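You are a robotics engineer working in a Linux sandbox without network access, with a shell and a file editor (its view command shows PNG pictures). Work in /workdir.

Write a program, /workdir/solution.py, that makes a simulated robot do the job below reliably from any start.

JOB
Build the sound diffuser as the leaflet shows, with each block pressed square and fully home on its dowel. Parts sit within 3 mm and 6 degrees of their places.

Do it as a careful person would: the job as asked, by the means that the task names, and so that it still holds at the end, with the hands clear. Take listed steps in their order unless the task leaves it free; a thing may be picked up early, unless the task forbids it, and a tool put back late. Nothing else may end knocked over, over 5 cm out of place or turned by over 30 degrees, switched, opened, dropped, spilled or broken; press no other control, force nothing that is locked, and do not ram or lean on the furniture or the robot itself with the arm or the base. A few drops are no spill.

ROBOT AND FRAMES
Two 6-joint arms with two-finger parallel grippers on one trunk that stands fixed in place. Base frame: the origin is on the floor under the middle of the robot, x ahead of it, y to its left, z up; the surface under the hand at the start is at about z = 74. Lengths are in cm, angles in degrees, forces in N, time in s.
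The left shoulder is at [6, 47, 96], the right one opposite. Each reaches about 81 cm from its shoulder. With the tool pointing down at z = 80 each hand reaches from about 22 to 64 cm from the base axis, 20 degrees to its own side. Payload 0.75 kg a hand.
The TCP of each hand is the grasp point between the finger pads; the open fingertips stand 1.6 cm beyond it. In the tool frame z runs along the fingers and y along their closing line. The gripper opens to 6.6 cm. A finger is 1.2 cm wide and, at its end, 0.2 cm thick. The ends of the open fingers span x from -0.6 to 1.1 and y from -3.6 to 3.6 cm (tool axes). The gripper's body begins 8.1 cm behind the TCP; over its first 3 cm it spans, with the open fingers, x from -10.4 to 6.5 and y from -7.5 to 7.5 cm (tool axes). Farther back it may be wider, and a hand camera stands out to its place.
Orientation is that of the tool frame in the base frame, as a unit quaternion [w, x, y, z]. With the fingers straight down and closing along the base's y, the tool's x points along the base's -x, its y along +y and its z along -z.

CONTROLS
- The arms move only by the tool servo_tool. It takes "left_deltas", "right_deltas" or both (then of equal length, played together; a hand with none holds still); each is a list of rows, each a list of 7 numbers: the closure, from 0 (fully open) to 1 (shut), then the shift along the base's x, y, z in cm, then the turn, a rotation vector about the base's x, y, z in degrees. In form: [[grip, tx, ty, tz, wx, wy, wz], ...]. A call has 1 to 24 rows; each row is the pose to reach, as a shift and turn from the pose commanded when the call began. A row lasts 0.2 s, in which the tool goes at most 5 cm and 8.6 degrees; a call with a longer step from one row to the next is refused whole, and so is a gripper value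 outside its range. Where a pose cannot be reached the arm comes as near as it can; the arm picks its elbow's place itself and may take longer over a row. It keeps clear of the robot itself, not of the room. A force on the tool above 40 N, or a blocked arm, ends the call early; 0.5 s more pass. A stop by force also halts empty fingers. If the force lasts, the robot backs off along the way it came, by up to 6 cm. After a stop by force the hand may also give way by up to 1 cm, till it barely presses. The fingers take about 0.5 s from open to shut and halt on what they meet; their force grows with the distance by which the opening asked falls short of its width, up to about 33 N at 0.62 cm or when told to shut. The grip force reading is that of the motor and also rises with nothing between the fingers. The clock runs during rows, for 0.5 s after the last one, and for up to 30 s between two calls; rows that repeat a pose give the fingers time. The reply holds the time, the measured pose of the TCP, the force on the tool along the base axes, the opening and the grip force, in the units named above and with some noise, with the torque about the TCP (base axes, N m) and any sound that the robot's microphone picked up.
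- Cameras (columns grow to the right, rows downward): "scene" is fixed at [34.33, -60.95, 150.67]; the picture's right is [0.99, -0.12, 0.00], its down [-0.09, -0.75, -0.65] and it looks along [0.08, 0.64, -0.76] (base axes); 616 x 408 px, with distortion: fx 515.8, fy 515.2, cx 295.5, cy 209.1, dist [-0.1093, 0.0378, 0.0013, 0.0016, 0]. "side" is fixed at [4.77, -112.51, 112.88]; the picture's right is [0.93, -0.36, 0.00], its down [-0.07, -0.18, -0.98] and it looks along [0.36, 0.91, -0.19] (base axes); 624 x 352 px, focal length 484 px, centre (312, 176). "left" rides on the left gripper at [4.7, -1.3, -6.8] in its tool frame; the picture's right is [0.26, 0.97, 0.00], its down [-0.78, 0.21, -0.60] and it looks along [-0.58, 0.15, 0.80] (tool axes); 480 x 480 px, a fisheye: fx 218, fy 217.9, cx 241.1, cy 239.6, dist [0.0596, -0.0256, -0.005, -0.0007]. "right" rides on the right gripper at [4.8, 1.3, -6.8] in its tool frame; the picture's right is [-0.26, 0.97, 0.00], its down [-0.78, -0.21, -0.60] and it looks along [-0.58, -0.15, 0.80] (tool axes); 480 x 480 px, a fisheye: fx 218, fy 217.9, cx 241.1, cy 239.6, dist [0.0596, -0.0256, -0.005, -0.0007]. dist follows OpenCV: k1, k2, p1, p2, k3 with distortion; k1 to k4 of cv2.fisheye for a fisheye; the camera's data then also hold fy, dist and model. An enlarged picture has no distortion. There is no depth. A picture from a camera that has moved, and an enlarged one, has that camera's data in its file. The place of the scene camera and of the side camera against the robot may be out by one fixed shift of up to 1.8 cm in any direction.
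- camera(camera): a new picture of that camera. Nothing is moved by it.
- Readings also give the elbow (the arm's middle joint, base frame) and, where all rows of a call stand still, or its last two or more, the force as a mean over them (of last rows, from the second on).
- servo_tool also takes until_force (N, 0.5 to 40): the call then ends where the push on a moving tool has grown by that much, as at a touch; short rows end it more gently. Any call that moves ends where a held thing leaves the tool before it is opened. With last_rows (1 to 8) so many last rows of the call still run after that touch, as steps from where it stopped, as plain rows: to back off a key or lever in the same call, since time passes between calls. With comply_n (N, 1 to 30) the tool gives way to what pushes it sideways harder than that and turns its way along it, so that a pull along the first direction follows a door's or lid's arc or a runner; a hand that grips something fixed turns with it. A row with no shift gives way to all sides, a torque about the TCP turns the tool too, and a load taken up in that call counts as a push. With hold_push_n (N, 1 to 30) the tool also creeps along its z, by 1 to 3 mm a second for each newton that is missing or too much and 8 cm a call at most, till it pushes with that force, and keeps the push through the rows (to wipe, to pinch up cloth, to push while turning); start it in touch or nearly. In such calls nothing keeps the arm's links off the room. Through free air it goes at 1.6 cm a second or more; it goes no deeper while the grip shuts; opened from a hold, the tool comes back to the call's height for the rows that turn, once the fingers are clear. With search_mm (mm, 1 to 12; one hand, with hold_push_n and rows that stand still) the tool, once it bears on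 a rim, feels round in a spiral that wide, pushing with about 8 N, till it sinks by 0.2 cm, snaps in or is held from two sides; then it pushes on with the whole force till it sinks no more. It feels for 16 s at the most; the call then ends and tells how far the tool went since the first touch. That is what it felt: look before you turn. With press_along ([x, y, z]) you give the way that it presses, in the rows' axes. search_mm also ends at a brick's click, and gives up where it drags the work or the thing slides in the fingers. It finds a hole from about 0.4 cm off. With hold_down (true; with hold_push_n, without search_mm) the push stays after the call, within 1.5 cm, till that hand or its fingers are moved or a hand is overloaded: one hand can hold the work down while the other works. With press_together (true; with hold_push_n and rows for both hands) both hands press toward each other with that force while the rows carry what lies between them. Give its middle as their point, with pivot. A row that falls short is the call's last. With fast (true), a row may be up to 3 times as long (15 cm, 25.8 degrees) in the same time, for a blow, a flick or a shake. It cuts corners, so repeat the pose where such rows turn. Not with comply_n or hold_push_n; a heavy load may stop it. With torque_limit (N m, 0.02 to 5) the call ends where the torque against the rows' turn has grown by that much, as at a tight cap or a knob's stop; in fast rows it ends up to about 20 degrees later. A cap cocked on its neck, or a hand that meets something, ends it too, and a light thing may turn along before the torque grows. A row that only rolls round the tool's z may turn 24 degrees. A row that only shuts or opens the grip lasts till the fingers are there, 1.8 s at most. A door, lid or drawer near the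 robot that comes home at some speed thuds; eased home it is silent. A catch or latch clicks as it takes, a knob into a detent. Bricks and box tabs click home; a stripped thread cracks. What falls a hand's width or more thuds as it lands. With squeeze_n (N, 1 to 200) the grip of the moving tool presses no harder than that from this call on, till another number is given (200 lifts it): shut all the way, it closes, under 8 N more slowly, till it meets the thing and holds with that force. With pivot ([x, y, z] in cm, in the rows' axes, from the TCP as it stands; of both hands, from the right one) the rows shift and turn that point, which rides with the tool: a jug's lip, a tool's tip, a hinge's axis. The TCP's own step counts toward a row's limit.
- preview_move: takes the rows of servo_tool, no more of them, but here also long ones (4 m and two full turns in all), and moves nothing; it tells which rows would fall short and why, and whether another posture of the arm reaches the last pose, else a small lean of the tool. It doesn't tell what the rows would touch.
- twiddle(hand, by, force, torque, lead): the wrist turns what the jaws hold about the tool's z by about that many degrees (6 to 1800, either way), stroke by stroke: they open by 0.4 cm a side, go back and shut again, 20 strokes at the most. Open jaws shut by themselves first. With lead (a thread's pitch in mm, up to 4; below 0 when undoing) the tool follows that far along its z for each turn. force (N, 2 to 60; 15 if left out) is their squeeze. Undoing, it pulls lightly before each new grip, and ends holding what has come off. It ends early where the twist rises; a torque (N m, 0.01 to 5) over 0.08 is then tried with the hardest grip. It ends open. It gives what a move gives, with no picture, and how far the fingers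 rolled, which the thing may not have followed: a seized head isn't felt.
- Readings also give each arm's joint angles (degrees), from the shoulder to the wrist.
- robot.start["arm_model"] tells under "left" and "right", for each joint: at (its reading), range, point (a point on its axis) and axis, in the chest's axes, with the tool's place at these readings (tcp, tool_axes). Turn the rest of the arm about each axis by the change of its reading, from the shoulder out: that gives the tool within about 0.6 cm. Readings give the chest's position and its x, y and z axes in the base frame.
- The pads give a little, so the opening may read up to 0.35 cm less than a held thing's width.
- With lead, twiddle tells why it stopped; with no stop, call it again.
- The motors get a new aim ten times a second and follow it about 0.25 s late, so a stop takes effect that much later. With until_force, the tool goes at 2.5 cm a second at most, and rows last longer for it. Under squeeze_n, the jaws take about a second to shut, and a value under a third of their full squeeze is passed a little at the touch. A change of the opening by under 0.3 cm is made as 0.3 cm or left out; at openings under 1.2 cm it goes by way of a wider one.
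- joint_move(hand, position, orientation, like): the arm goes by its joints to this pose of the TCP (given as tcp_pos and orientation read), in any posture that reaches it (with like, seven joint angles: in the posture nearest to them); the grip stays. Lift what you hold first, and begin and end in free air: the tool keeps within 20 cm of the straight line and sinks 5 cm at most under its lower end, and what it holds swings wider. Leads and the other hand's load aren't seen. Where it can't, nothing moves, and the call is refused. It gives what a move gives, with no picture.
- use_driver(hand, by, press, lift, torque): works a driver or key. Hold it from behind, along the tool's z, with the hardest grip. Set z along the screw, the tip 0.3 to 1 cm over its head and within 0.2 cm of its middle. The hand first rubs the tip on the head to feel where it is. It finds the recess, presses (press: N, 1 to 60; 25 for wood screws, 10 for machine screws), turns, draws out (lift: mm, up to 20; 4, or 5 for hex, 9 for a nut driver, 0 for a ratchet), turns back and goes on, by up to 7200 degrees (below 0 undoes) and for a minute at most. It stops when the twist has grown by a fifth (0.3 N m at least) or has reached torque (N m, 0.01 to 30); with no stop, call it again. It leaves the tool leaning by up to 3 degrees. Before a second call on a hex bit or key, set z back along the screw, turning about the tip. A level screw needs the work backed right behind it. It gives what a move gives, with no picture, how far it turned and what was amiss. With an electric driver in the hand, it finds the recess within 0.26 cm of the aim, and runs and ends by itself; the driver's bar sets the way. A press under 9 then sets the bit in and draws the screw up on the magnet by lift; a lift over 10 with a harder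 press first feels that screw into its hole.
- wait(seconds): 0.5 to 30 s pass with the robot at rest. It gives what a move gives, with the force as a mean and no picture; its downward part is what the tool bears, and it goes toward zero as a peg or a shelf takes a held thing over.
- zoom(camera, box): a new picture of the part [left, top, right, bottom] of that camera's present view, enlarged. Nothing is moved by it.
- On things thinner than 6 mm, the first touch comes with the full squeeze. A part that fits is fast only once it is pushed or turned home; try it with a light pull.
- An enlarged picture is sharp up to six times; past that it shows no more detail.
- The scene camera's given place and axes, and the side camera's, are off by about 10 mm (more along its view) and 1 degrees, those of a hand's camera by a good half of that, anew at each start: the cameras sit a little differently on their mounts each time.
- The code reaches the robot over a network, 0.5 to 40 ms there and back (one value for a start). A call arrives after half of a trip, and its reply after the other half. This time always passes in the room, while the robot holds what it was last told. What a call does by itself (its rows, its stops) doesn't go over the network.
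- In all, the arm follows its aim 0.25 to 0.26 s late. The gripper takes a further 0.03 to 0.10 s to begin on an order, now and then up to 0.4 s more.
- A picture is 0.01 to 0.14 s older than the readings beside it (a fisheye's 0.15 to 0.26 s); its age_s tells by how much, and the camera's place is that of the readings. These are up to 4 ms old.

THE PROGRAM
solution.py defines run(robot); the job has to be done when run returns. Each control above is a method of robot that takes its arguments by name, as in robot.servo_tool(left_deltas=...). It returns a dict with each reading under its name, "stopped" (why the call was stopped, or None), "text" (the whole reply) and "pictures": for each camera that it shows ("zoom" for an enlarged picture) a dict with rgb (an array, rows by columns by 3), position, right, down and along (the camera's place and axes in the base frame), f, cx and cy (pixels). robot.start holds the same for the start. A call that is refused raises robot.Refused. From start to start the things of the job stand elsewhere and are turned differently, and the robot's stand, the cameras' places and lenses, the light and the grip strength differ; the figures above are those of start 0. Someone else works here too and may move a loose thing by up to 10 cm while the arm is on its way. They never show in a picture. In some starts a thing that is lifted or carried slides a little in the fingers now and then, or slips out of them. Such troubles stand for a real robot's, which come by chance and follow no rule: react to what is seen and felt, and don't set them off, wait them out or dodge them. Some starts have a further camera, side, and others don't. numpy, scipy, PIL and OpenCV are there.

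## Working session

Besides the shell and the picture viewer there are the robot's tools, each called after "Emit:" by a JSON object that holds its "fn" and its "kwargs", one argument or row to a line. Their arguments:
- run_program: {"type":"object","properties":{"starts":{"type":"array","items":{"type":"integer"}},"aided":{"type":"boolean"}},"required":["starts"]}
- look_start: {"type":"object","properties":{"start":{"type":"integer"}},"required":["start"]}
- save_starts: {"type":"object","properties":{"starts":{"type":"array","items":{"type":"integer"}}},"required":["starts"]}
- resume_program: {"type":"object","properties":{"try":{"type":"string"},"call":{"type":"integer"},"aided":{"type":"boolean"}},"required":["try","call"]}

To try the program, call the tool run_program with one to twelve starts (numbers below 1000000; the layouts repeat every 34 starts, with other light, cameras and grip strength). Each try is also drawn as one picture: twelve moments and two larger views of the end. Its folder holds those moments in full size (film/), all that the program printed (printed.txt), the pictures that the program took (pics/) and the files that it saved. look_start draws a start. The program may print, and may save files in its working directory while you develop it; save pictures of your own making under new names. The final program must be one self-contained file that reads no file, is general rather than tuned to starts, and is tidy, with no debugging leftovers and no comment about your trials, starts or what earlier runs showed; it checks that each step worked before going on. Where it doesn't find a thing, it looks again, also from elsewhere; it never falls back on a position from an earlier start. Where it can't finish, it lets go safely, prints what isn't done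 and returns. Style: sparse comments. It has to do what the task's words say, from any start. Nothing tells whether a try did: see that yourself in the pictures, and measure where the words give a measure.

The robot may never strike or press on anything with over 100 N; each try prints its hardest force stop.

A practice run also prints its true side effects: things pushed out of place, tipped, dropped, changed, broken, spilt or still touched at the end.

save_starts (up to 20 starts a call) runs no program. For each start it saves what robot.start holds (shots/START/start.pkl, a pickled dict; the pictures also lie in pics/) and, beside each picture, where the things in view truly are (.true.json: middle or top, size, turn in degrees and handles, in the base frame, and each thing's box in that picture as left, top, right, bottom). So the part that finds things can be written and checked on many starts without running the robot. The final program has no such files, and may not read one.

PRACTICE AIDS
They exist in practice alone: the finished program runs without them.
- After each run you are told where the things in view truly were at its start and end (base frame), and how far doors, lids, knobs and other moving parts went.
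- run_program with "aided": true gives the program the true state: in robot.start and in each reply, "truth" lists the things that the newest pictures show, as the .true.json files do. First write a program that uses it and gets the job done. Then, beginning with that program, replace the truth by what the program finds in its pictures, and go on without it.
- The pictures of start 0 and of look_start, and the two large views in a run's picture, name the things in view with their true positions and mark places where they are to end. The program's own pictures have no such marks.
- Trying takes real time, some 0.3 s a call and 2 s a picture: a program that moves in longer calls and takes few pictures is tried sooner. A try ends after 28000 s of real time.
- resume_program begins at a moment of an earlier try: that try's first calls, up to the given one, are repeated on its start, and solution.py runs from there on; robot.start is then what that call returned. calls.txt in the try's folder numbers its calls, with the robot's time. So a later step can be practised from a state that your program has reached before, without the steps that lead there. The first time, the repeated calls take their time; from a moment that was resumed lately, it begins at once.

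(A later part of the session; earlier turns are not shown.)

```bash
cd /workdir/runs/015_start1; ls | grep -v '^v' ; grep -v 'line miss' out.txt | cut -c1-200 | head -150
```

```text
calls.txt
film
film.png
looks.pkl
out.txt
pics
printed.txt
solution.py
  10    v001 c8 r n11 sup 0.91/422 slack 0.01/0.02
  13    drop cream(77.9,-14.0,76.0)
  13    v002 c12 r n13 sup 0.87/445 slack 0.04/0.03 cream(77.9,-14.0,76.0)0.3
  17    v003 c16 r n13 sup 0.94/358 slack 0.00/0.03
  21    v004 c20 r n13 sup 0.93/446 slack 0.04/0.04
  24    v005 c23 r n13 sup 0.92/443 slack 0.03/0.04
  29    v006 c26 r n13 sup 0.90/350 slack 0.02/0.09
  34    v007 c28 r n13 sup 0.94/302 slack 0.04/0.18
  48    v008 c32 l n13 sup 0.93/266 slack 0.00/0.02
  51    v009 c35 l n13 sup 0.98/242 slack 0.02/0.06
  55    v010 c37 l n13 sup 0.93/77 slack 0.02/0.13
  58    v011 c40 l n13 sup 0.90/221 slack 0.01/0.02
  61    v012 c42 l n13 sup 0.95/157 slack 0.01/0.04
  66    v013 c44 l n13 sup 0.90/346 slack 0.02/0.11
  70    v014 c46 l n14 sup 0.92/518 slack 0.04/0.14
  70 SURVEYED 70.7736008706953 [('cr', np.float64(2.5), np.float64(6.0)), ('cr', np.float64(2.5), np.float64(3.0)), ('cr', np.float64(2.5), np.float64(3.0)), ('cr', np.float64(2.5), np.float64(3.0)), 
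  70 FETCH aside right cream(38.8,-20.1,75.5) cost 0.8 tilt 0 open 5.0 hole 3.0 q [ 39.  33. 103.   1.  44. -47.]
  84    v015 c52 r n14 sup 0.90/475 slack 0.03/0.14
  86    v016 c54 r n14 sup 0.88/437 slack 0.04/0.13
  89       gap 3.91
  90    v017 c58 r n14 sup 0.89/296 slack 0.05/0.09 load 0.88 [0. 0. 0.]
  90 PLACE up [ 53.49 -47.13] tilt 0
  95    v018 c61 r n14 sup 0.74/255 slack 0.11/0.21 load 0.54 [0.   0.02 0.04]
  99    v019 c66 r n14 sup 0.82/359 slack 0.08/0.24
  99 FETCH aside right cream(46.0,-27.7,75.5) cost 0.8 tilt 0 open 5.0 hole 3.0 q [ 25.  35.  98.   1.  46. -94.]
 102    v020 c69 r n14 sup 0.91/440 slack 0.05/0.12
 104    v021 c72 r n14 sup 0.93/370 slack 0.03/0.12
 107       gap 3.91
 109    v022 c76 r n14 sup 0.94/283 slack 0.03/0.07 load 0.90 [0. 0. 0.]
 109 PLACE up [ 44.33 -52.02] tilt 1
 112    v023 c78 r n14 sup 0.74/156 slack 0.11/0.23 load 0.52 [ 0.01 -0.   -0.14]
 117    v024 c82 r n14 sup 0.82/243 slack 0.10/0.22
 117 FETCH aside right orange(36.4,-31.9,76.0) cost 1.0 tilt 0 open 5.0 hole 3.3 q [  26.   22.  124.    1.   33. -121.]
 121    v025 c84 r n14 sup 0.92/273 slack 0.07/0.11
 122    v026 c86 r n14 sup 0.94/223 slack 0.05/0.07
 126       gap 3.91
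 127    v027 c90 r n14 sup 0.87/139 slack 0.06/0.08 load 0.96 [0. 0. 0.]
 127 PLACE lying [ 61.69 -53.58] tilt 0
 135    v028 c93 r n14 sup 0.70/50 slack 0.11/0.17 load 0.93 [0.   0.01 0.29]
 140    v029 c97 r n14 sup 0.90/174 slack 0.09/0.16
 140 FETCH aside right teal(54.1,-34.8,76.0) cost 1.0 tilt 0 open 5.0 hole 3.0 q [ 14.  43.  82.   1.  54. -16.]
 144    v030 c100 r n14 sup 0.79/308 slack 0.02/0.04 cream(53.5,-47.1,75.5)0.0
 146    drop cream(53.5,-47.1,75.5)
 146    v031 c102 r n13 sup 0.76/274 slack 0.04/0.06 cream(53.5,-47.1,75.5)0.0
 150       gap 3.9
 152    v032 c106 r n13 sup 0.86/133 slack 0.03/0.09 load 0.95 [0. 0. 0.]
 152 PLACE lying [ 36.86 -57.93] tilt 0
 156    v033 c108 r n13 sup 0.59/221 slack 0.08/0.20 load 0.82 [ 0.    0.   -0.13] board(53.8,-11.3,74.0)0.5
 160    v034 c112 r n13 sup 0.84/329 slack 0.09/0.22
 160 SEARCH {'cream': 3, 'teal': 3, 'orange': 4, 'brown': 3}
 170    v035 c116 r n13 sup 0.93/413 slack 0.10/0.14
 173    v036 c118 r n14 sup 0.83/433 slack 0.07/0.18 brown(38.3,-41.9,76.0)0.5
 177    v037 c121 r n14 sup 0.90/359 slack 0.05/0.27
 180    v038 c123 r n15 sup 0.91/431 slack 0.11/0.12
 183    drop cream(78.3,-13.8,76.0)
 183    v039 c125 r n14 sup 0.91/427 slack 0.04/0.02
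 183 FETCH aside right teal(39.6,-12.5,76.0) cost 1.2 tilt 0 open 5.0 hole 3.8 q [45. 41. 87.  1. 52. 84.]
 189    v040 c128 r n14 sup 0.88/390 slack 0.08/0.15
 190    v041 c130 r n14 sup 0.85/376 slack 0.08/0.18
 194       gap 3.9
 196    v042 c134 r n14 sup 0.86/237 slack 0.04/0.13 load 0.96 [0. 0. 0.]
 196 PLACE lying [ 35.63 -15.55] tilt 0
 209    v043 c138 r n14 sup 0.74/146 slack 0.05/0.17 load 0.98 [ 0.02 -0.01 -0.46]
 214    v044 c142 r n14 sup 0.83/242 slack 0.05/0.06
 214 FETCH aside right orange(39.7,-3.4,76.0) cost 1.4 tilt 0 open 5.0 hole 3.0 q [52. 53. 61.  1. 65.  2.]
 221    v045 c145 r n14 sup 0.86/351 slack 0.10/0.16
 222    v046 c147 r n14 sup 0.84/308 slack 0.11/0.12
 225       gap 3.91
 227    v047 c151 r n14 sup 0.82/197 slack 0.04/0.14 load 0.93 [0. 0. 0.]
 227 PLACE lying [ 45.4  -60.36] tilt 0
 236    v048 c155 r n14 sup 0.89/204 slack 0.09/0.22 load 0.94 [-0.   -0.01  0.07]
 241    v049 c159 r n14 sup 0.88/311 slack 0.06/0.16
 241 FETCH aside right brown(38.3,-41.9,76.0) cost 4.5 tilt 33 open 6.6 hole 0.0 q [ 25.  19. 144. -98.  25. -53.]
 255    v050 c165 r n14 sup 0.96/349 slack 0.10/0.21
 257    v051 c167 r n14 sup 0.89/267 slack 0.07/0.10
 260       gap 4.05
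 262    v052 c171 r n14 sup 0.90/204 slack 0.07/0.14 load 0.83 [0. 0. 0.]
 262 PLACE lying [ 63.13 -60.91] tilt 30
 282    v053 c176 r n14 sup 0.92/94 slack 0.15/0.24 load 0.83 [ 0.03 -0.03 -1.35]
 287    v054 c180 r n14 sup 0.85/224 slack 0.09/0.13 orange(45.3,-60.4,76.0)0.5
 287 FETCH aside right teal(35.7,-15.6,76.0) cost 1.3 tilt 15 open 5.0 hole 3.8 q [ 54.  30. 109. -22.  35.  84.]
 295    v055 c183 r n14 sup 0.90/233 slack 0.03/0.15
 297    v056 c185 r n14 sup 0.87/247 slack 0.07/0.14
 300       gap 3.9
 301    v057 c189 r n14 sup 0.81/94 slack 0.06/0.11 load 0.94 [0. 0. 0.]
 301 PLACE lying [ 57.49 -48.13] tilt 15
 306    v058 c191 r n14 sup 0.76/115 slack 0.05/0.09 load 0.97 [0.02 0.11 2.57]
 311    v059 c195 r n15 sup 0.79/227 slack 0.11/0.11
 311 FETCH aside right brown(57.5,-25.9,76.0) cost 6.9 tilt 33 open 6.6 hole 4.0 q [10. 65. 41. 32. 85. 17.]
 317    v060 c198 r n15 sup 0.89/426 slack 0.06/0.25
 318    v061 c200 r n15 sup 0.91/410 slack 0.05/0.22
 322       gap 4.01
 324    v062 c204 r n15 sup 0.82/219 slack 0.07/0.13 load 0.83 [0. 0. 0.]
 324 PLACE lying [ 35.44 -11.77] tilt 25
 330    v063 c207 r n15 sup 0.79/69 slack 0.05/0.08 load 0.94 [-0.   -0.    0.02]
 335    v064 c211 r n15 sup 0.93/191 slack 0.05/0.12
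 335 FETCH aside left brown(35.4,-11.6,76.0) cost 2.2 tilt 30 open 5.0 hole 4.0 q [-58.  61.  52. -24.  43.  48.]
 347    drop cream(41.2,-54.5,75.5)
 347    v065 c216 l n14 sup 0.80/330 slack 0.07/0.05
 349    v066 c218 l n14 sup 0.81/284 slack 0.07/0.05 board(53.9,-11.3,74.0)0.5
 353       gap 3.91
 354    v067 c222 l n14 sup 0.71/99 slack 0.05/0.10 load 0.88 [0. 0. 0.] board(53.9,-11.3,74.0)0.6
 354 PLACE lying [36.   31.73] tilt 31
 361    v068 c225 l n14 sup 0.73/54 slack 0.06/0.15 load 0.50 [0.28 0.48 2.97]
 361 PLACE lying [35.14 31.9 ] tilt 34
 363    v069 c227 l n14 sup 0.76/47 slack 0.05/0.13 load 0.77 [ 0.21  0.39 -4.36]
 363 PLACE lying [36.86 32.39] tilt 29
 376    v070 c231 l n14 sup 0.00/0 slack 0.00/0.00 load 0.66 [ 0.01 -0.    0.04]
 381    v071 c235 l n14 sup 0.89/117 slack 0.01/0.01
 381 FETCH aside right orange(64.6,-25.2,76.0) cost 2.4 tilt 30 open 5.0 hole 5.9 q [ 30.  60.  53. -32.  57.  83.]
 390    v072 c238 r n14 sup 0.90/191 slack 0.04/0.03
 390 FETCH aside right orange(67.9,-23.6,76.0) cost 2.3 tilt 30 open 5.0 hole 1.2 q [ 27.  59.  55. -26.  45.  57.]
 393    v073 c240 r n14 sup 0.88/232 slack 0.04/0.12
 394    v074 c242 r n14 sup 0.88/187 slack 0.03/0.10
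 398       gap 3.91
 400    v075 c246 r n14 sup 0.86/169 slack 0.04/0.10 load 0.96 [0. 0. 0.]
 400 PLACE up [ 34.87 -50.3 ] tilt 59
 410    v076 c251 r n14 sup 0.89/101 slack 0.02/0.12 load 0.89 [-0.    0.02 -0.3 ]
 414    v077 c255 r n14 sup 0.90/206 slack 0.05/0.09
 414 SLIDE right [-11. -21.   0.] tilt 0 from [ 53.89 -11.26] -89.5816177983383
 419    v078 c258 r n14 sup 0.91/210 slack 0.03/0.14
 421    v079 c260 r n14 sup 0.91/195 slack 0.17/0.23
 424       gap 0.74
 428 TROUBLE stopped in row 15 (right hand): the held thing left the tool; the commanded pose is now the measured one gap 0.0 [-6.9 -2.4 -0.3]
 430    v080 c266 r n14 sup 0.96/240 slack 0.16/0.18
 430 SLIDE right [ -6. -13.   0.] tilt 0 from [ 48.99 -20.2 ] -92.81949316828567
 433    v081 c269 r n14 sup 0.93/251 slack 0.06/0.04
 435    v082 c271 r n14 sup 0.89/250 slack 0.04/0.10
 438       gap 0.74
 458    v083 c281 r n14 sup 0.94/374 slack 0.07/0.15
 462    v084 c283 r n14 sup 0.89/384 slack 0.07/0.20
 462    board [ 43.26 -32.88] -95.73245415117306
 462 FETCH  right cream(51.8,-54.1,75.5) cost 0.4 tilt 15 open 5.0 hole 3.0 q [ -3.  37.  97. -20.  44.  92.]
 466    v085 c286 r n14 sup 0.85/337 slack 0.09/0.11 teal(36.9,-57.9,76.0)0.5
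 468    v086 c288 r n14 sup 0.76/333 slack 0.02/0.10 teal(36.9,-57.9,76.0)0.5
 472       gap 3.91
 473    v087 c292 r n14 sup 0.78/239 slack 0.06/0.06 load 0.69 [0. 0. 0.] teal(36.9,-57.9,76.0)0.4
 473 SEAT (1, 1) right tilt 14 q [ 27.  35.  95. -13.  58. 133.]
 477    v088 c294 r n14 sup 0.81/289 slack 0.04/0.12 load 0.95 [ 0.   -0.06  1.9 ] err [-0.11  0.03  3.67 -0.19  1.92 -0.56]
 479    v089 c296 r n14 sup 0.88/285 slack 0.06/0.11 load 0.91 [ 0.   -0.01  0.11] err [-0.05 -0.11  2.13 -0.29  0.04  0.11]
 483    v090 c300 r n14 sup 0.83/293 slack 0.04/0.13 load 0.92 [-0.    0.   -0.15] err [ 0.01  0.03  1.22  0.13 -0.08 -0.3 ]
 484    v091 c302 r n14 sup 0.85/291 slack 0.05/0.14 load 0.90 [ 0.   -0.   -0.03] err [-0.14  0.04  1.88  0.12  0.29  0.34]
 487    v092 c305 r n14 sup 0.86/291 slack 0.08/0.06 load 0.93 [-0.   -0.01 -0.12] err [-0.09  0.05  1.26  0.25 -0.04  0.12]
 489    v093 c307 r n14 sup 0.83/287 slack 0.05/0.10 load 0.94 [ 0.   -0.   -0.05] err [ 0.09  0.07  1.93 -0.34 -0.19  0.01]
 493    v094 c311 r n14 sup 0.85/291 slack 0.07/0.06 load 0.96 [-0.    0.   -0.41] err [-0.09 -0.01  1.22  0.68 -0.65  0.16]
 495    v095 c313 r n14 sup 0.86/290 slack 0.03/0.12 load 0.95 [ 0.   -0.01  0.09] err [ 0.02 -0.04  1.88 -0.18 -0.02  0.48]
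 501       press 16 F [ 0.9 -1.2 22.5] miss [-0.02 -0.05 -0.05  0.07 -0.17 -0.25]
 502       press 3 F [-5.2 -3.9  6.1] miss [-0.03 -0.04 -0.03 -0.   -0.09 -0.26]
 502    v096 c319 r n14 sup 0.87/268 slack 0.06/0.08 load 0.90 [ 0.01 -0.02  0.68] err [-0.03 -0.    0.01  0.02  0.78 -0.43]
 506    v097 c322 r n14 sup 0.90/405 slack 0.02/0.09
```

View /workdir/runs/015_start1/film.png

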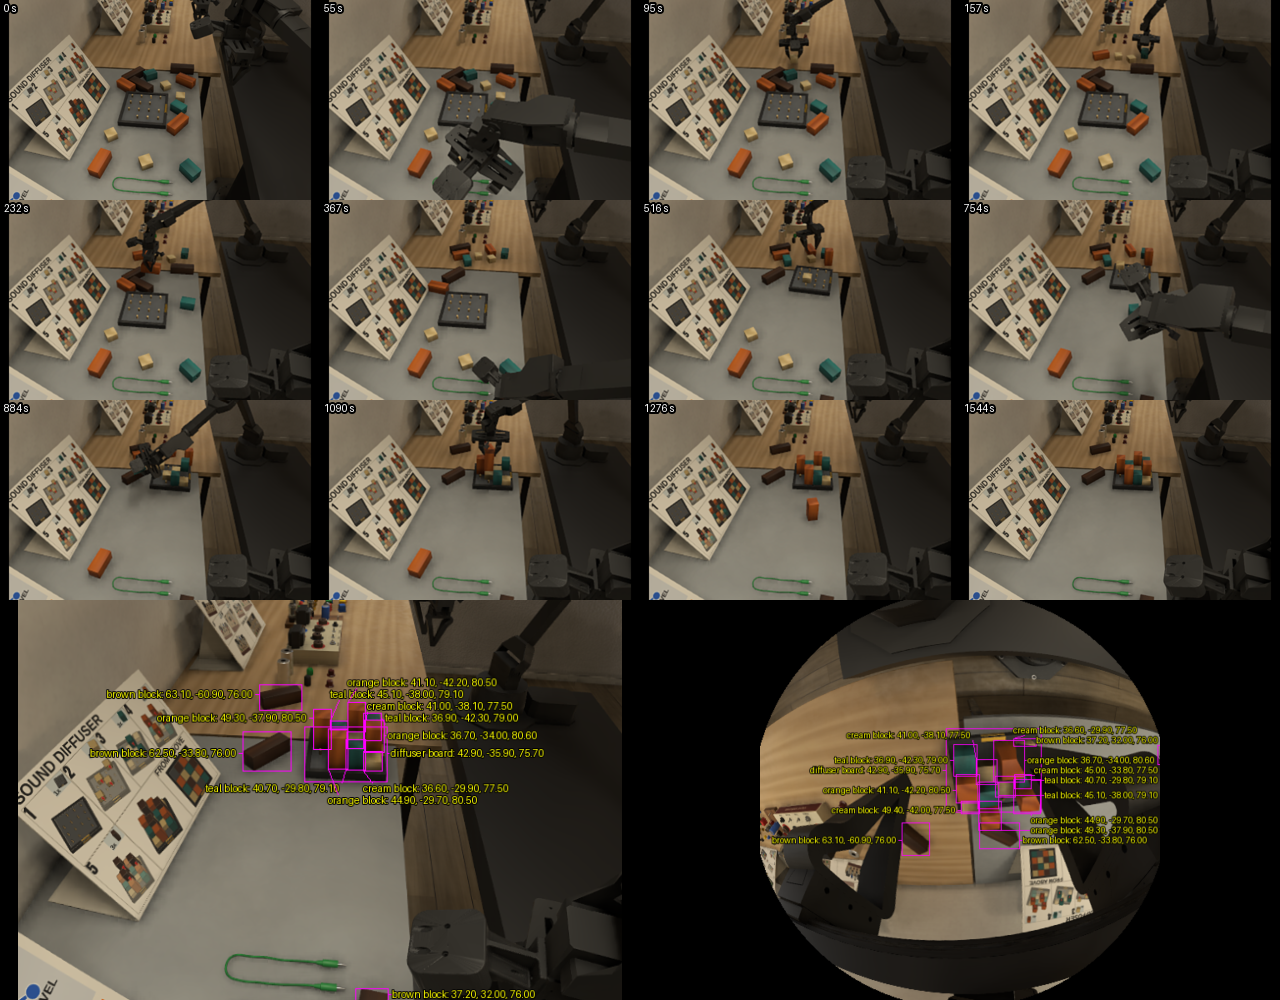

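```bash
cd /workdir/runs/015_start1; grep -v 'line miss' out.txt | tail -n +151 | grep -v '   v[0-9]' | grep -v ' gap ' | grep -v 'press 3 ' | cut -c1-170 | head -130
```

```text
 506 FETCH  right cream(44.4,-52.0,75.5) cost 0.5 tilt 15 open 5.0 hole 3.0 q [ -14.   33.  104.   15.   53. -139.]
 518    drop cream(30.6,-30.0,75.5)
 518 FETCH  right cream(44.4,-52.0,75.5) cost 0.6 tilt 0 open 5.0 hole 3.0 q [ -8.  28. 112.   1.  39.  56.]
 534 SEAT (2, 2) right tilt 1 q [ 19.  23. 115.   1.  42.  28.]
 552       press 16 F [ 1.7  0.8 20.8] miss [ 0.01 -0.03 -0.06  0.07  0.04  0.06]
 556 FETCH  left cream(50.1,14.6,75.5) cost 1.6 tilt 15 open 5.0 hole 6.0 q [-33.  45.  80. -12.  42.  39.]
 569 PLACE up [36.01 -4.45] tilt 16
 578 SLIDE right [ 1. -3.  0.] tilt 0 from [ 43.26 -32.87] -95.5585607028744
 614    board [ 43.69 -35.28] -92.31979385961849
 614 FETCH  right cream(36.0,-4.4,75.5) cost 0.5 tilt 15 open 5.0 hole 6.0 q [ 59.  41.  87. -14.  41.  56.]
 625 SEAT (0, 3) right tilt 15 q [ 14.  35.  96. -17.  54. 119.]
 657       press 16 F [ 7.8  2.1 26.1] miss [ 0.01 -0.1  -0.15  0.04 -0.13 -0.  ]
 661 FETCH  left cream(64.9,4.1,75.5) cost 4.4 tilt 47 open 6.6 hole 3.0 q [-36.  67.  47.   0.  19.  13.]
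 681 PLACE up [35.29 -7.95] tilt 46
 690 FETCH  right cream(35.5,-8.0,75.5) cost 0.5 tilt 15 open 5.0 hole 3.0 q [ 49.  36.  98.  14.  32. -37.]
 707 SEAT (3, 0) right tilt 15 q [ 21.  20. 123.  27.  32. -86.]
 718       press 16 F [-0.3  2.7 19.2] miss [-0.    0.07 -0.1   0.07 -0.23 -0.12]
 722 FETCH  left teal(35.2,16.6,76.0) cost 2.2 tilt 30 open 5.0 hole 3.0 q [-46.  53.  67.  -1.  89.   2.]
 737 PLACE up [41.17 -8.81] tilt 60
 750 FETCH  right teal(41.5,-8.7,77.0) cost 0.4 tilt 15 open 5.0 hole 3.0 q [ 50.  38.  87. -12.  44.  50.]
 768 SEAT (3, 3) right tilt 15 q [   0.   12.  130.   24.   39. -104.]
 788       press 16 F [ 4.  -2.8 27.1] miss [ 0.02 -0.03 -0.08 -0.1  -0.15  0.22]
 792 FETCH  right teal(36.8,-57.9,76.0) cost 2.2 tilt 30 open 5.0 hole 3.0 q [-37.  30. 116.  33.  54.  37.]
 808 PLACE up [ 43.39 -17.88] tilt 60
 822 SEARCH {'cream': 4, 'teal': 3, 'orange': 4, 'brown': 3}
 831 FETCH  right teal(43.5,-17.7,77.0) cost 0.4 tilt 15 open 5.0 hole 3.0 q [ 44.  36.  91. -18.  51.  94.]
 844 SEAT (2, 0) right tilt 15 q [ 30.  18. 120. -15.  30.  48.]
 859       press 16 F [ 1.3  1.2 19.4] miss [-0.02 -0.04  0.02  0.06  0.01  0.15]
 863 FETCH  right teal(57.5,-48.2,76.0) cost 2.3 tilt 30 open 5.0 hole 3.8 q [ 10.  45.  84. -37.  52. -72.]
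 878 PLACE up [46.37 -4.64] tilt 60
 894 SEARCH {'cream': 4, 'teal': 3, 'orange': 4, 'brown': 3}
 912 FETCH  right teal(46.3,-4.5,77.0) cost 0.3 tilt 15 open 5.0 hole 3.8 q [ 51.  52.  59. -13.  61.  65.]
 922 SEAT (1, 2) right tilt 15 q [  6.  24. 109.  21.  46. -94.]
 948       press 16 F [-0.1  1.2 21.6] miss [-0.03  0.01 -0.03  0.06 -0.19 -0.07]
 953 FETCH  right orange(35.1,-49.9,78.5) cost 0.3 tilt 15 open 5.0 hole 5.0 q [ -16.    9.  130.   20.   47. -122.]
 963 SEAT (0, 2) right tilt 15 q [ 18.  31.  89. -14.  67. 119.]
 995       press 16 F [ 0.7  0.1 21.6] miss [ 0.02 -0.02 -0.09 -0.03 -0.05 -0.11]
1000 SLIDE right [-1. -1.  0.] tilt 0 from [ 43.68 -35.34] -91.98804612491735
1034    board [ 42.9  -35.92] -88.55145240003627
1034 FETCH  right orange(61.6,-53.7,76.0) cost 2.0 tilt 45 open 5.0 hole 3.3 q [ -18.   43.   97.   85.   28. -114.]
1046 PLACE up [ 41.66 -18.48] tilt 45
1062 FETCH  right orange(41.6,-18.3,78.5) cost 0.4 tilt 15 open 5.0 hole 3.3 q [  34.   38.   80.   11.   73. -143.]
1073 SEAT (1, 0) right tilt 15 q [ 30.  27.  94. -14.  65. 128.]
1116       press 16 F [ 2.7  0.7 22.8] miss [ 0.01 -0.04 -0.12  0.12 -0.05  0.3 ]
1120 FETCH  right orange(45.3,-60.5,76.0) cost 3.2 tilt 15 open 5.0 hole 3.0 q [-11.  26. 116. -23.  31.  80.]
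1130 PLACE lying [ 42.35 -16.4 ] tilt 15
1150 FETCH  right orange(42.3,-16.5,76.0) cost 2.0 tilt 45 open 5.0 hole 3.0 q [ 55.  37. 112. -82.  38. -45.]
1161 PLACE up [ 42.58 -52.01] tilt 46
1176 FETCH  right orange(42.6,-52.2,78.5) cost 0.3 tilt 15 open 5.0 hole 3.0 q [ -17.   20.  112.   19.   53. -117.]
1186 SEAT (2, 3) right tilt 15 q [ 16.  15. 116. -16.  54. 117.]
1231       press 16 F [ 7.3  0.5 23.4] miss [-0.04 -0.06 -0.14  0.23 -0.05  0.03]
1235 FETCH  left orange(65.4,17.0,76.0) cost 5.6 tilt 40 open 6.6 hole 6.5 q [-19.  60.  56. -42.  39. -73.]
1253 PLACE up [42.15 -8.83] tilt 58
1268 FETCH  right orange(42.3,-8.9,78.5) cost 0.4 tilt 15 open 5.0 hole 6.5 q [ 49.  35.  85. -11.  47.  44.]
1286 SEAT (3, 1) right tilt 15 q [ 31.  14. 118. -15.  56. 132.]
1294 SEAT (3, 1) right tilt 16 q [ 31.  14. 117. -15.  58. 132.]
1327       press 16 F [ 2.   0.2 17.5] miss [-0.06  0.09 -0.11  0.13 -0.11 -0.16]
1331 SEARCH {'cream': 4, 'teal': 3, 'orange': 4, 'brown': 2}
1348    drop brown(63.2,-61.0,76.0)
1393 SEARCH {'cream': 4, 'teal': 3, 'orange': 4, 'brown': 2}
1463 SEARCH {'cream': 4, 'teal': 3, 'orange': 4, 'brown': 2}
1544 END cpu 71 pending [(0, 1), (1, 3), (2, 1)]
```

```bash
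cd /workdir/runs/015_start1; awk '$1>=473 && $1<=570' out.txt | cut -c1-170
```

```text
 473    v087 c292 r n14 sup 0.78/239 slack 0.06/0.06 load 0.69 [0. 0. 0.] teal(36.9,-57.9,76.0)0.4
 473 SEAT (1, 1) right tilt 14 q [ 27.  35.  95. -13.  58. 133.]
 477    v088 c294 r n14 sup 0.81/289 slack 0.04/0.12 load 0.95 [ 0.   -0.06  1.9 ] err [-0.11  0.03  3.67 -0.19  1.92 -0.56]
 479       line miss [-0.1  -0.02 -0.01] at [ 0.04 -0.1   2.09]
 479    v089 c296 r n14 sup 0.88/285 slack 0.06/0.11 load 0.91 [ 0.   -0.01  0.11] err [-0.05 -0.11  2.13 -0.29  0.04  0.11]
 483       line miss [0.05 0.01 0.58] at [-0.02  0.05  1.23]
 483    v090 c300 r n14 sup 0.83/293 slack 0.04/0.13 load 0.92 [-0.    0.   -0.15] err [ 0.01  0.03  1.22  0.13 -0.08 -0.3 ]
 484       line miss [ 0.05  0.16 -0.18] at [-0.17  0.03  1.91]
 484    v091 c302 r n14 sup 0.85/291 slack 0.05/0.14 load 0.90 [ 0.   -0.   -0.03] err [-0.14  0.04  1.88  0.12  0.29  0.34]
 487       line miss [ 0.05 -0.02  0.55] at [0.01 0.06 1.2 ]
 487    v092 c305 r n14 sup 0.86/291 slack 0.08/0.06 load 0.93 [-0.   -0.01 -0.12] err [-0.09  0.05  1.26  0.25 -0.04  0.12]
 489       line miss [ 0.03 -0.04 -0.1 ] at [0.04 0.03 2.  ]
 489    v093 c307 r n14 sup 0.83/287 slack 0.05/0.10 load 0.94 [ 0.   -0.   -0.05] err [ 0.09  0.07  1.93 -0.34 -0.19  0.01]
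 493       line miss [ 0.1  -0.11  0.51] at [-0.01  0.03  1.16]
 493    v094 c311 r n14 sup 0.85/291 slack 0.07/0.06 load 0.96 [-0.    0.   -0.41] err [-0.09 -0.01  1.22  0.68 -0.65  0.16]
 495       line miss [-0.06  0.02 -0.19] at [-0.02 -0.07  1.91]
 495    v095 c313 r n14 sup 0.86/290 slack 0.03/0.12 load 0.95 [ 0.   -0.01  0.09] err [ 0.02 -0.04  1.88 -0.18 -0.02  0.48]
 498       line miss [0.02 0.08 0.17] at [ 0.04 -0.06  0.82]
 499       line miss [-0.02 -0.02  0.11] at [ 0.01 -0.01  0.2 ]
 501       press 16 F [ 0.9 -1.2 22.5] miss [-0.02 -0.05 -0.05  0.07 -0.17 -0.25]
 502       press 3 F [-5.2 -3.9  6.1] miss [-0.03 -0.04 -0.03 -0.   -0.09 -0.26]
 502    v096 c319 r n14 sup 0.87/268 slack 0.06/0.08 load 0.90 [ 0.01 -0.02  0.68] err [-0.03 -0.    0.01  0.02  0.78 -0.43]
 506    v097 c322 r n14 sup 0.90/405 slack 0.02/0.09
 506 FETCH  right cream(44.4,-52.0,75.5) cost 0.5 tilt 15 open 5.0 hole 3.0 q [ -14.   33.  104.   15.   53. -139.]
 516    v098 c325 r n15 sup 0.74/469 slack 0.13/0.28 cream(44.4,-52.0,75.5)0.6
 516 TROUBLE the block does not show where it should gap 5.02 [2.6 0.1 4.3]
 518    drop cream(30.6,-30.0,75.5)
 518    v099 c327 r n14 sup 0.77/458 slack 0.08/0.19
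 518 FETCH  right cream(44.4,-52.0,75.5) cost 0.6 tilt 0 open 5.0 hole 3.0 q [ -8.  28. 112.   1.  39.  56.]
 527    v100 c330 r n14 sup 0.79/307 slack 0.09/0.21 board(43.3,-32.9,74.0)0.4 teal(36.8,-58.0,76.0)0.6
 529    v101 c332 r n14 sup 0.78/281 slack 0.07/0.16 board(43.3,-32.9,74.0)0.1 teal(36.9,-58.0,76.0)0.6
 531       line miss [-0.06 -0.09  0.05]
 532       gap 3.91
 534    v102 c336 r n14 sup 0.75/221 slack 0.09/0.13 load 0.68 [0. 0. 0.] board(43.3,-32.9,74.0)0.4 teal(36.9,-58.0,76.0)0.6
 534 SEAT (2, 2) right tilt 1 q [ 19.  23. 115.   1.  42.  28.]
 538    v103 c338 r n14 sup 0.88/255 slack 0.08/0.08 load 0.91 [ 0.01 -0.02 -0.03] err [ 0.02  0.09  5.07  0.47 -0.18 -0.71]
 540       line miss [0.12 0.03 0.07] at [0.03 0.04 3.67]
 540    v104 c340 r n14 sup 0.90/254 slack 0.06/0.06 load 0.92 [-0.    0.01 -0.05] err [ 0.03  0.04  3.68  0.39 -0.11 -0.14]
 545       line miss [0.12 0.07 0.14] at [-0.    0.03  2.29]
 546       line miss [0.06 0.01 0.06] at [-0.02  0.06  2.16]
 546    v105 c345 r n14 sup 0.93/245 slack 0.07/0.07 load 0.96 [-0.    0.01  0.07] err [-0.01  0.05  2.14 -0.02  0.13 -0.21]
 549       line miss [-0.04  0.02  0.05] at [-0.01 -0.04  0.7 ]
 550       line miss [ 0.06  0.   -0.03] at [-0.01  0.06  0.07]
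 552       press 16 F [ 1.7  0.8 20.8] miss [ 0.01 -0.03 -0.06  0.07  0.04  0.06]
 553       press 3 F [ 0.1 -0.1  7.6] miss [ 0.01 -0.03 -0.04 -0.05  0.04  0.18]
 553    v106 c351 r n14 sup 0.88/228 slack 0.07/0.08 load 0.95 [-0.   -0.01 -0.74] err [ 0.    0.01 -0.03  0.7   0.16  0.28]
 556    v107 c354 r n14 sup 0.90/375 slack 0.05/0.06
 556 FETCH  left cream(50.1,14.6,75.5) cost 1.6 tilt 15 open 5.0 hole 6.0 q [-33.  45.  80. -12.  42.  39.]
 563    v108 c357 l n14 sup 0.96/137 slack 0.04/0.13
 565    v109 c359 l n14 sup 0.95/146 slack 0.01/0.04
 567       line miss [ 0.09 -0.03 -0.07]
 568       gap 3.91
 569    v110 c363 l n14 sup 0.94/43 slack 0.05/0.09 load 0.94 [0. 0. 0.]
 569 PLACE up [36.01 -4.45] tilt 16
```

```bash
cd /workdir/runs/015_start0; grep -v 'line miss' out.txt | grep -v '   v[0-9]' | grep -v '   gap ' | grep -v 'press 3 ' | cut -c1-170 | head -130
```

```text
  70 SURVEYED 68.56616757636324 [('cr', np.float64(2.5), np.float64(3.0)), ('cr', np.float64(2.5), np.float64(3.0)), ('te', np.float64(2.5), np.float64(4.0)), ('or', np.f
  70 FETCH aside left cream(38.8,23.7,75.5) cost 0.8 tilt 0 open 5.0 hole 3.0 q [-35.  30. 108.  -0.  43. 150.]
  81 PLACE up [29.49 30.87] tilt 0
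 104 FETCH aside left brown(36.1,12.2,76.0) cost 1.1 tilt 15 open 5.0 hole 3.2 q [-54.  33. 103.  18.  34. -58.]
 113    drop teal(31.1,22.7,76.0)
 118 PLACE lying [31.38 48.67] tilt 15
 133 FETCH aside right cream(35.8,-10.8,75.5) cost 1.2 tilt 0 open 5.0 hole 3.0 q [ 52.  40.  90.  -3.  51. -38.]
 152 PLACE up [ 30.83 -23.66] tilt 0
 162 FETCH aside left orange(32.6,3.4,76.0) cost 1.9 tilt 15 open 5.0 hole 4.0 q [-64.  36.  98.  15.  35. -49.]
 176 PLACE lying [31.69 24.42] tilt 15
 186 FETCH aside left orange(31.8,24.3,76.0) cost 1.1 tilt 0 open 5.0 hole 4.0 q [-41.  23. 122.  -0.  36. -69.]
 195 PLACE lying [33.86 11.07] tilt 0
 205 FETCH aside left cream(29.5,30.9,75.5) cost 0.8 tilt 0 open 5.0 hole 3.0 q [-34.  17. 135.  -0.  29. -46.]
 215 PLACE up [60.66 34.01] tilt 1
 228 FETCH aside left teal(37.3,19.0,76.0) cost 1.1 tilt 0 open 5.0 hole 4.0 q [-42.  32. 103.  -0.  45. 128.]
 238 PLACE lying [58.18 41.77] tilt 1
 256 FETCH aside left orange(33.8,11.1,76.0) cost 2.2 tilt 45 open 5.0 hole 4.0 q [ -69.   36.  115.   83.   40. -139.]
 267 PLACE up [30.98 37.16] tilt 45
 281 FETCH aside left orange(47.8,25.1,76.0) cost 2.4 tilt 30 open 5.0 hole 4.0 q [-29.  64.  45.   2. 101.   3.]
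 290 PLACE up [39.99 49.69] tilt 60
 302 TROUBLE the hand met something on its way down gap 3.9 [-19.6   2.1  17.1]
 303 PLACE lying [48.57 17.04] tilt 29
 316 FETCH aside left orange(48.7,17.0,76.0) cost 2.0 tilt 45 open 5.0 hole 4.0 q [-21.  42. 101. -78.  38. -60.]
 325 PLACE up [40.82 48.4 ] tilt 45
 343 SLIDE left [-7. 22.  0.] tilt 15 from [49.14 -1.42] -89.93303948218482
 378    board [42.54 20.03] -88.4338293974536
 378 SLIDE left [-1.  0.  0.] tilt 0 from [42.54 20.03] -88.4338293974536
 401    board [41.76 20.14] -88.10732770504255
 401 FETCH  left cream(60.6,34.0,75.5) cost 0.4 tilt 15 open 5.0 hole 3.0 q [-13.  47.  76.  -4.  43.   9.]
 412 SEAT (2, 2) left tilt 16 q [-46.  29. 108.  21.  35. -67.]
 429       press 16 F [ 4.9 -4.1 19.6] miss [ 0.07  0.05  0.03  0.17 -0.12 -0.26]
 433 FETCH  left cream(29.4,-10.9,75.5) cost 0.6 tilt 15 open 5.0 hole 3.0 q [-65.  63.  43. -11.  63.  40.]
 444 SEAT (1, 1) left tilt 15 q [-27.  31. 102. -21.  41.  74.]
 462       press 16 F [ 7.2 -5.8 21.6] miss [ 0.09 -0.07  0.   -0.18 -0.37  0.25]
 467 FETCH  right cream(30.8,-23.9,75.5) cost 1.6 tilt 0 open 5.0 hole 3.0 q [ 44.  23. 123.  -3.  34.  15.]
 481 PLACE up [32.76  0.49] tilt 0
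 489 FETCH  left cream(32.5,0.5,75.5) cost 0.5 tilt 15 open 5.0 hole 3.0 q [-58.  42.  85.  -8.  39.  22.]
 505 SEAT (0, 3) left tilt 14 q [-34.  43.  78. -15.  51.  61.]
 527       press 16 F [ 0.4 -0.9 21. ] miss [ 0.01 -0.05 -0.01 -0.21  0.01  0.04]
 532 FETCH  right cream(49.0,-17.9,75.5) cost 1.6 tilt 0 open 5.0 hole 3.0 q [ 35.  48.  74.  -3.  59. -42.]
 548    drop orange(41.2,-18.0,76.0)
 548 PLACE up [35.44 -0.56] tilt 0
 558 FETCH  left cream(35.3,-0.6,75.5) cost 0.5 tilt 15 open 5.0 hole 3.0 q [-57.  46.  77.  -6.  43.  18.]
 574 SEAT (3, 0) left tilt 14 q [-41.  18. 127.  22.  27. -63.]
 594       press 16 F [ 2.4 -1.8 26.3] miss [ 0.01  0.02 -0.01 -0.11 -0.13  0.09]
 599 FETCH  right teal(50.6,-25.2,76.0) cost 1.9 tilt 45 open 5.0 hole 4.0 q [ 8. 46. 91. 53. 58. 52.]
 614 SEAT (3, 3) right tilt 45 q [ 58.  55.  60.  43.  36. -67.]
 640       press 16 F [ 9.4 12.9 22.3] miss [ 0.02  0.04 -0.06  0.16 -0.    0.03]
 645 FETCH  left teal(58.5,41.8,76.0) cost 2.0 tilt 45 open 5.0 hole 4.0 q [-16.  37. 112. 109.  25.  42.]
 666 SEAT (2, 0) left tilt 45 q [ -49.   19.  135.  100.   34. -145.]
 690       press 16 F [-1.9  7.4 31.3] miss [ 0.12  0.06  0.72 -0.34 -0.78 -0.17]
 693 TROUBLE stopped in row 5 (left hand): the force on the tool passed its limit at 42 N (the readings are from after the stop); the commanded pose is now the measured o
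 695 PLACE up [37.39  2.7 ] tilt 44
 702 TROUBLE stopped in row 6 (left hand): the force on the tool passed its limit at 44 N (the readings are from after the stop); the commanded pose is now the measured o
 704    drop brown(59.2,-15.7,76.0)
 704 PLACE up [34.04  1.87] tilt 44
 710 TROUBLE stopped in row 7 (left hand): the force on the tool passed its limit at 40 N (the readings are from after the stop); the commanded pose is now the measured o
 711    drop orange(40.7,-18.0,76.0)
 711 PLACE up [35.06  2.68] tilt 44
 715    drop brown(60.0,-24.7,76.0)
 715 PLACE lying [34.02  2.67] tilt 30
 719 TROUBLE stopped in row 15 (left hand): the arm was blocked (hand on something outside); the commanded pose is now the measured one gap 4.29 [ 1.5 -1.5  1. ]
 721 PLACE lying [36.38  3.58] tilt 30
 727 TROUBLE stopped in row 18 (left hand): the arm was blocked (hand on something outside); the commanded pose is now the measured one gap 4.8 [ 0.2 -3.3  4.9]
 727    drop teal(36.5,0.7,83.8)
 730 SEARCH {'cream': 4, 'teal': 2, 'orange': 3, 'brown': 1}
 742    drop teal(40.5,-0.7,77.0)
 745    drop orange(42.5,54.1,78.5)
 802 SEARCH {'cream': 4, 'teal': 2, 'orange': 4, 'brown': 3}
 873 SEARCH {'cream': 4, 'teal': 2, 'orange': 4, 'brown': 3}
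 943 SEARCH {'cream': 4, 'teal': 2, 'orange': 4, 'brown': 3}
1015 SEARCH {'cream': 4, 'teal': 2, 'orange': 4, 'brown': 3}
1086 SEARCH {'cream': 4, 'teal': 2, 'orange': 4, 'brown': 3}
1167 END cpu 54 pending [(0, 1), (0, 2), (1, 0), (1, 2), (1, 3), (2, 0), (2, 1), (2, 3), (3, 1)]
```

```bash
cd /workdir/runs/015_start8; grep -v 'line miss' out.txt | grep -v '   v[0-9]' | grep -v '   gap ' | grep -v 'press 3 ' | cut -c1-170 | head -130
```

```text
  69 SURVEYED 72.9148218145345 [('cr', np.float64(2.5), np.float64(3.0)), ('cr', np.float64(2.5), np.float64(3.0)), ('cr', np.float64(2.5), np.float64(3.9)), ('te', np.fl
  69 FETCH aside left cream(44.8,14.3,75.5) cost 0.8 tilt 0 open 5.0 hole 3.9 q [-41.  45.  78.   2.  56. 126.]
  80 PLACE up [37.58 42.76] tilt 0
 102 FETCH aside left teal(34.7,23.1,76.0) cost 1.1 tilt 0 open 5.0 hole 0.0 q [ -41.   26.  116.    2.   37. -141.]
 111 PLACE lying [35.11 53.29] tilt 0
 126 FETCH aside left teal(55.7,21.8,76.0) cost 1.4 tilt 0 open 5.0 hole 3.0 q [-28.  55.  58.   2.  66.  75.]
 137 PLACE lying [42.05 13.85] tilt 0
 151 FETCH aside left teal(42.0,13.8,76.0) cost 1.0 tilt 0 open 5.0 hole 3.0 q [-44.  42.  84.   2.  53. -91.]
 159 PLACE lying [55.69 42.42] tilt 0
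 166 TROUBLE the hand met something on its way down gap 3.89 [ 0.1 -0.3 11.1]
 167 PLACE lying [54.28 41.28] tilt 0
 170 TROUBLE the hand met something on its way down gap 3.89 [ 1.1  0.7 13.6]
 172 PLACE lying [54.03 42.03] tilt 0
 175 TROUBLE the hand met something on its way down gap 3.89 [-0.3 -1.1 10.3]
 177 PLACE lying [46.94 48.96] tilt 0
 179 PLACE lying [54.86 41.07] tilt 6
 183 TROUBLE the hand met something on its way down gap 3.89 [-2.2 -0.2 12. ]
 185 PLACE lying [56.07 40.74] tilt 3
 188 TROUBLE the hand met something on its way down gap 3.89 [-4.5  1.1 13.4]
 190 PLACE lying [55.08 40.13] tilt 3
 194 TROUBLE the hand met something on its way down gap 3.89 [ 1.2 -1.3 13.6]
 195 PLACE lying [56.32 40.52] tilt 3
 210 TROUBLE the hand met something on its way down gap 3.89 [ 1.4  0.3 13. ]
 212 PLACE lying [45.66 49.01] tilt 3
 217 TROUBLE stopped in row 7 (left hand): the force on the tool passed its limit at 40 N (the readings are from after the stop); the commanded pose is now the measured o
 219 PLACE lying [53.15 42.42] tilt 4
 230 TROUBLE the hand met something on its way down gap 3.89 [ 1.5 -1.2 12. ]
 232 PLACE lying [55.39 40.95] tilt 4
 236 TROUBLE the hand met something on its way down gap 3.89 [ 0.5 -0.1 15.4]
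 237 PLACE lying [55.18 41.77] tilt 4
 241 TROUBLE the hand met something on its way down gap 3.89 [-15.    1.4  11.4]
 242 PLACE lying [55.57 42.52] tilt 3
 246 TROUBLE the hand met something on its way down gap 3.89 [ 2.  -0.4 16.8]
 248 PLACE lying [54.98 40.16] tilt 3
 252 TROUBLE the hand met something on its way down gap 3.89 [-12.    1.7  12.6]
 254 PLACE lying [44.24 48.81] tilt 4
 266 FETCH aside left orange(46.5,25.0,76.0) cost 1.2 tilt 0 open 5.0 hole 3.2 q [-29.  37.  93.   2.  48.  31.]
 275    drop orange(36.3,31.3,76.0)
 275 PLACE lying [64.99 38.63] tilt 0
 285 SLIDE left [-10.  21.   0.] tilt 30 from [56.26 -0.79] -84.24658717858945
 300 TROUBLE stopped in row 15 (left hand): the held thing left the tool; the commanded pose is now the measured one gap 0.0 [-0.4  1.1 -1. ]
 303 SLIDE left [-8. 12.  0.] tilt 0 from [52.79  8.05] -76.32051640796684
 331    board [45.34 19.99] -69.30250136161085
 331 SLIDE left [2. 1. 0.] tilt 0 from [45.34 19.99] -69.30250136161085
 354    board [46.67 20.66] -71.73878875371798
 354 FETCH  left cream(37.5,42.8,75.5) cost 0.4 tilt 15 open 5.0 hole 3.9 q [ -17.   24.  123.   21.   41. -136.]
 366 TROUBLE stopped in row 5 (left hand): the held thing left the tool; the commanded pose is now the measured one gap 0.0 [ 3.1  0.2 -0.2]
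 366    drop cream(37.8,42.7,78.9)
 369 SEARCH {'cream': 3, 'teal': 3, 'orange': 4, 'brown': 3}
 374 FETCH  left cream(37.0,41.6,75.5) cost 0.4 tilt 15 open 5.0 hole 3.0 q [ -17.   26.  120.   15.   46. -150.]
 386 SEAT (2, 2) left tilt 15 q [-32.  46.  73. -10.  70. 136.]
 411       press 16 F [-3.8  1.9 21.1] miss [-0.04 -0.03 -0.14  0.01  0.03  0.01]
 416 FETCH  left cream(67.2,26.0,75.5) cost 0.8 tilt 30 open 5.0 hole 4.1 q [-20.  55.  65.   3.  29.  -1.]
 431 SEAT (1, 1) left tilt 30 q [-20.  32. 106. -47.  30.  93.]
 448       press 16 F [10.4 -4.2 19.6] miss [ 0.08 -0.06 -0.06 -0.11 -0.53 -0.05]
 453 FETCH aside left orange(36.1,31.1,76.0) cost 1.2 tilt 0 open 5.0 hole 4.4 q [-29.  22. 123.   2.  33. 119.]
 463 PLACE lying [36.79 39.59] tilt 1
 481 SLIDE left [-2.  0.  0.] tilt 0 from [46.67 20.76] -71.8714319541655
 506    board [45.05 20.8 ] -72.35396731503586
 506 FETCH  right cream(42.2,-19.6,75.5) cost 1.6 tilt 15 open 5.0 hole 3.0 q [ 41.  33. 104. -16.  33.  68.]
 520 PLACE up [44.87  0.26] tilt 14
 529 SLIDE left [0. 1. 0.] tilt 0 from [45.05 20.77] -72.40349755240264
 559    board [44.96 21.22] -71.8791232605389
 559 SLIDE left [3. 0. 0.] tilt 0 from [44.96 21.22] -71.8791232605389
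 582    board [47.   21.18] -74.96820557529212
 582 SLIDE left [0. 4. 0.] tilt 0 from [47.   21.18] -74.96820557529212
 605    board [46.77 24.42] -76.10024688656735
 605 FETCH  left cream(44.8,0.3,75.5) cost 0.5 tilt 15 open 5.0 hole 3.0 q [-53.  55.  59.   8.  50. -20.]
 616 PLACE up [47.6   7.83] tilt 15
 624 FETCH  left cream(47.5,7.9,75.5) cost 0.5 tilt 15 open 5.0 hole 3.0 q [-40.  50.  70. -11.  49.  53.]
 632 PLACE up [48.23  7.42] tilt 16
 639 FETCH  left cream(48.3,7.3,75.5) cost 0.5 tilt 15 open 5.0 hole 3.0 q [-42.  50.  70.  -7.  46.  33.]
 647 PLACE up [52.25  9.57] tilt 15
 654 FETCH  left cream(52.2,9.6,75.5) cost 0.5 tilt 15 open 5.0 hole 3.0 q [-37.  54.  61. -10.  52.  46.]
 662 SEAT (3, 0) left tilt 16 q [-24.  31. 103.  -9.  58. 150.]
 689       press 16 F [ 6. -2. 20.] miss [-0.04 -0.   -0.19 -0.01 -0.08  0.14]
 693 FETCH  right cream(49.7,-19.7,75.5) cost 1.6 tilt 15 open 5.0 hole 3.0 q [ 28.  40.  90.  18.  36. -42.]
 711 PLACE up [43.95 -1.61] tilt 15
 718 FETCH  left cream(44.0,-1.7,75.5) cost 0.5 tilt 15 open 5.0 hole 3.0 q [-53.  57.  55.   4.  52.  -5.]
 735 PLACE up [45.7   8.06] tilt 15
 742 FETCH  left cream(45.7,8.1,75.5) cost 0.5 tilt 15 open 5.0 hole 3.0 q [-42.  47.  77. -10.  44.  45.]
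 750 PLACE up [52.42  9.38] tilt 15
 757 FETCH  left cream(52.3,9.6,75.5) cost 0.5 tilt 15 open 5.0 hole 3.0 q [-37.  54.  62.  -8.  51.  40.]
 765 SEAT (0, 3) left tilt 16 q [-35.  45.  76.  18.  48. -56.]
 779       press 16 F [ 6.3 -2.7 16.8] miss [ 0.07  0.04 -0.06 -0.12 -0.19 -0.16]
 783 FETCH  left teal(35.1,53.4,76.0) cost 1.9 tilt 45 open 5.0 hole 3.0 q [ 43.  31. 128. -51.  54. -23.]
 796 SEAT (2, 0) left tilt 46 q [ -39.   47.   77.   30.   92. -149.]
 820       press 16 F [-0.6 -0.7 22.9] miss [-0.01  0.08 -0.23  0.   -0.02 -0.1 ]
 824 FETCH  left teal(44.4,48.9,76.0) cost 2.1 tilt 45 open 5.0 hole 3.0 q [  3.  59.  61.   0. 103.  -2.]
 836 TROUBLE stopped in row 7 (left hand): the force on the tool passed its limit at 40 N (the readings are from after the stop); the commanded pose is now the measured o
 837 FETCH  right teal(35.6,5.9,76.0) cost 2.1 tilt 30 open 5.0 hole 5.4 q [50. 55. 63. 39. 51. 99.]
 853 PLACE up [35.13  7.22] tilt 60
 867 FETCH  left teal(35.2,7.3,77.0) cost 0.4 tilt 15 open 5.0 hole 5.4 q [-54.  32.  98.  -1.  34.  10.]
 884 SEAT (1, 2) left tilt 15 q [-26.  46.  67.  -7.  77. 144.]
 906       press 16 F [ 7.9 -3.8 23.4] miss [-0.02  0.06 -0.09  0.11 -0.15  0.19]
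 910 FETCH  left teal(44.4,48.8,76.0) cost 3.1 tilt 0 open 5.0 hole 3.0 q [  2.  27. 113.   2.  38.  -3.]
 926 PLACE lying [43.58  5.84] tilt 0
 938 PLACE lying [35.93  7.88] tilt 4
 946 FETCH  left teal(35.4,8.0,76.0) cost 2.0 tilt 45 open 5.0 hole 2.0 q [-68.  34. 119. 107.  29.  39.]
 953 TROUBLE the hand met something on its way down gap 5.02 [-2.4  4.9  3.6]
 955 FETCH  left teal(35.3,8.0,76.0) cost 2.0 tilt 45 open 5.0 hole 2.0 q [ -66.   36.  116.  106.   28. -137.]
 970 TROUBLE the hand met something on its way down gap 5.02 [ 1.1 -1.   3.5]
 972 FETCH  left teal(35.4,8.0,76.0) cost 2.1 tilt 45 open 5.0 hole 4.3 q [ -68.   34.  119.  106.   30. -140.]
 982 TROUBLE the hand met something on its way down gap 5.02 [ 1.2 -2.5  3.9]
 983 FETCH  left teal(35.4,8.0,76.0) cost 2.5 tilt 30 open 5.0 hole 4.3 q [-62.  32. 109.  55.  22.  96.]
1000 TROUBLE the hand met something on its way down gap 5.02 [ 1.8 -2.6  3.6]
1002 FETCH  left teal(35.4,8.0,76.0) cost 3.0 tilt 0 open 5.0 hole 4.3 q [-53.  43.  82.   2.  54. 151.]
1011 TROUBLE the hand met something on its way down gap 5.02 [ 1.8 -3.6  3.9]
1013 FETCH  left teal(35.4,8.0,76.0) cost 3.1 tilt 0 open 5.0 hole 4.3 q [-53.  43.  82.   2.  54. -29.]
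1028 TROUBLE the hand met something on its way down gap 5.02 [ 2.4 -3.4  3.5]
1030 FETCH  left teal(35.4,8.0,76.0) cost 3.5 tilt 45 open 5.0 hole 4.3 q [-68.  34. 119. 107.  29.  39.]
1046 TROUBLE the hand met something on its way down gap 5.02 [-0.4 -2.   3.1]
1048 FETCH  left teal(35.3,8.0,76.0) cost 3.5 tilt 45 open 5.0 hole 4.3 q [ -66.   36.  116.  106.   28. -138.]
1064 TROUBLE the hand met something on its way down gap 5.02 [ 0.2 -1.3  2.9]
1066 FETCH  left teal(35.4,8.0,76.0) cost 3.6 tilt 45 open 5.0 hole 4.3 q [ -68.   34.  119.  106.   30. -140.]
1075 TROUBLE the hand met something on its way down gap 5.02 [ 0.3 -2.   2.4]
1077 SLIDE left [4. 3. 0.] tilt 15 from [46.7  24.38] -75.95578125534374
1089 TROUBLE the hand met something on its way down gap 2.61 [ 2.3 -0.2  3.6]
1091 SLIDE left [-4.  0.  0.] tilt 0 from [46.79 24.4 ] -75.97235356254578
1102 TROUBLE the hand met something on its way down gap 2.61 [ 3.  -2.   3.9]
1104 SLIDE left [-4.  0.  0.] tilt 0 from [46.79 24.4 ] -75.93540657266898
1113 TROUBLE the hand met something on its way down gap 2.61 [1.  0.8 4. ]
1114 SLIDE left [4. 3. 0.] tilt 15 from [46.79 24.4 ] -75.9399870111644
1125 TROUBLE the hand met something on its way down gap 2.61 [ 3.4 -1.7  3.3]
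1127 SLIDE left [-4.  0.  0.] tilt 0 from [46.83 24.43] -75.90142183232138
1137 TROUBLE the hand met something on its way down gap 2.61 [ 3.  -1.1  3.6]
1139 SLIDE left [-4.  0.  0.] tilt 0 from [46.79 24.4 ] -75.9171749566196
1148 TROUBLE the hand met something on its way down gap 2.61 [ 2.3 -0.5  4.6]
1150 SLIDE left [-4.  0.  0.] tilt 0 from [46.78 24.4 ] -75.94353677127324
1159 TROUBLE the hand met something on its way down gap 2.61 [ 2.9 -1.3  4. ]
```

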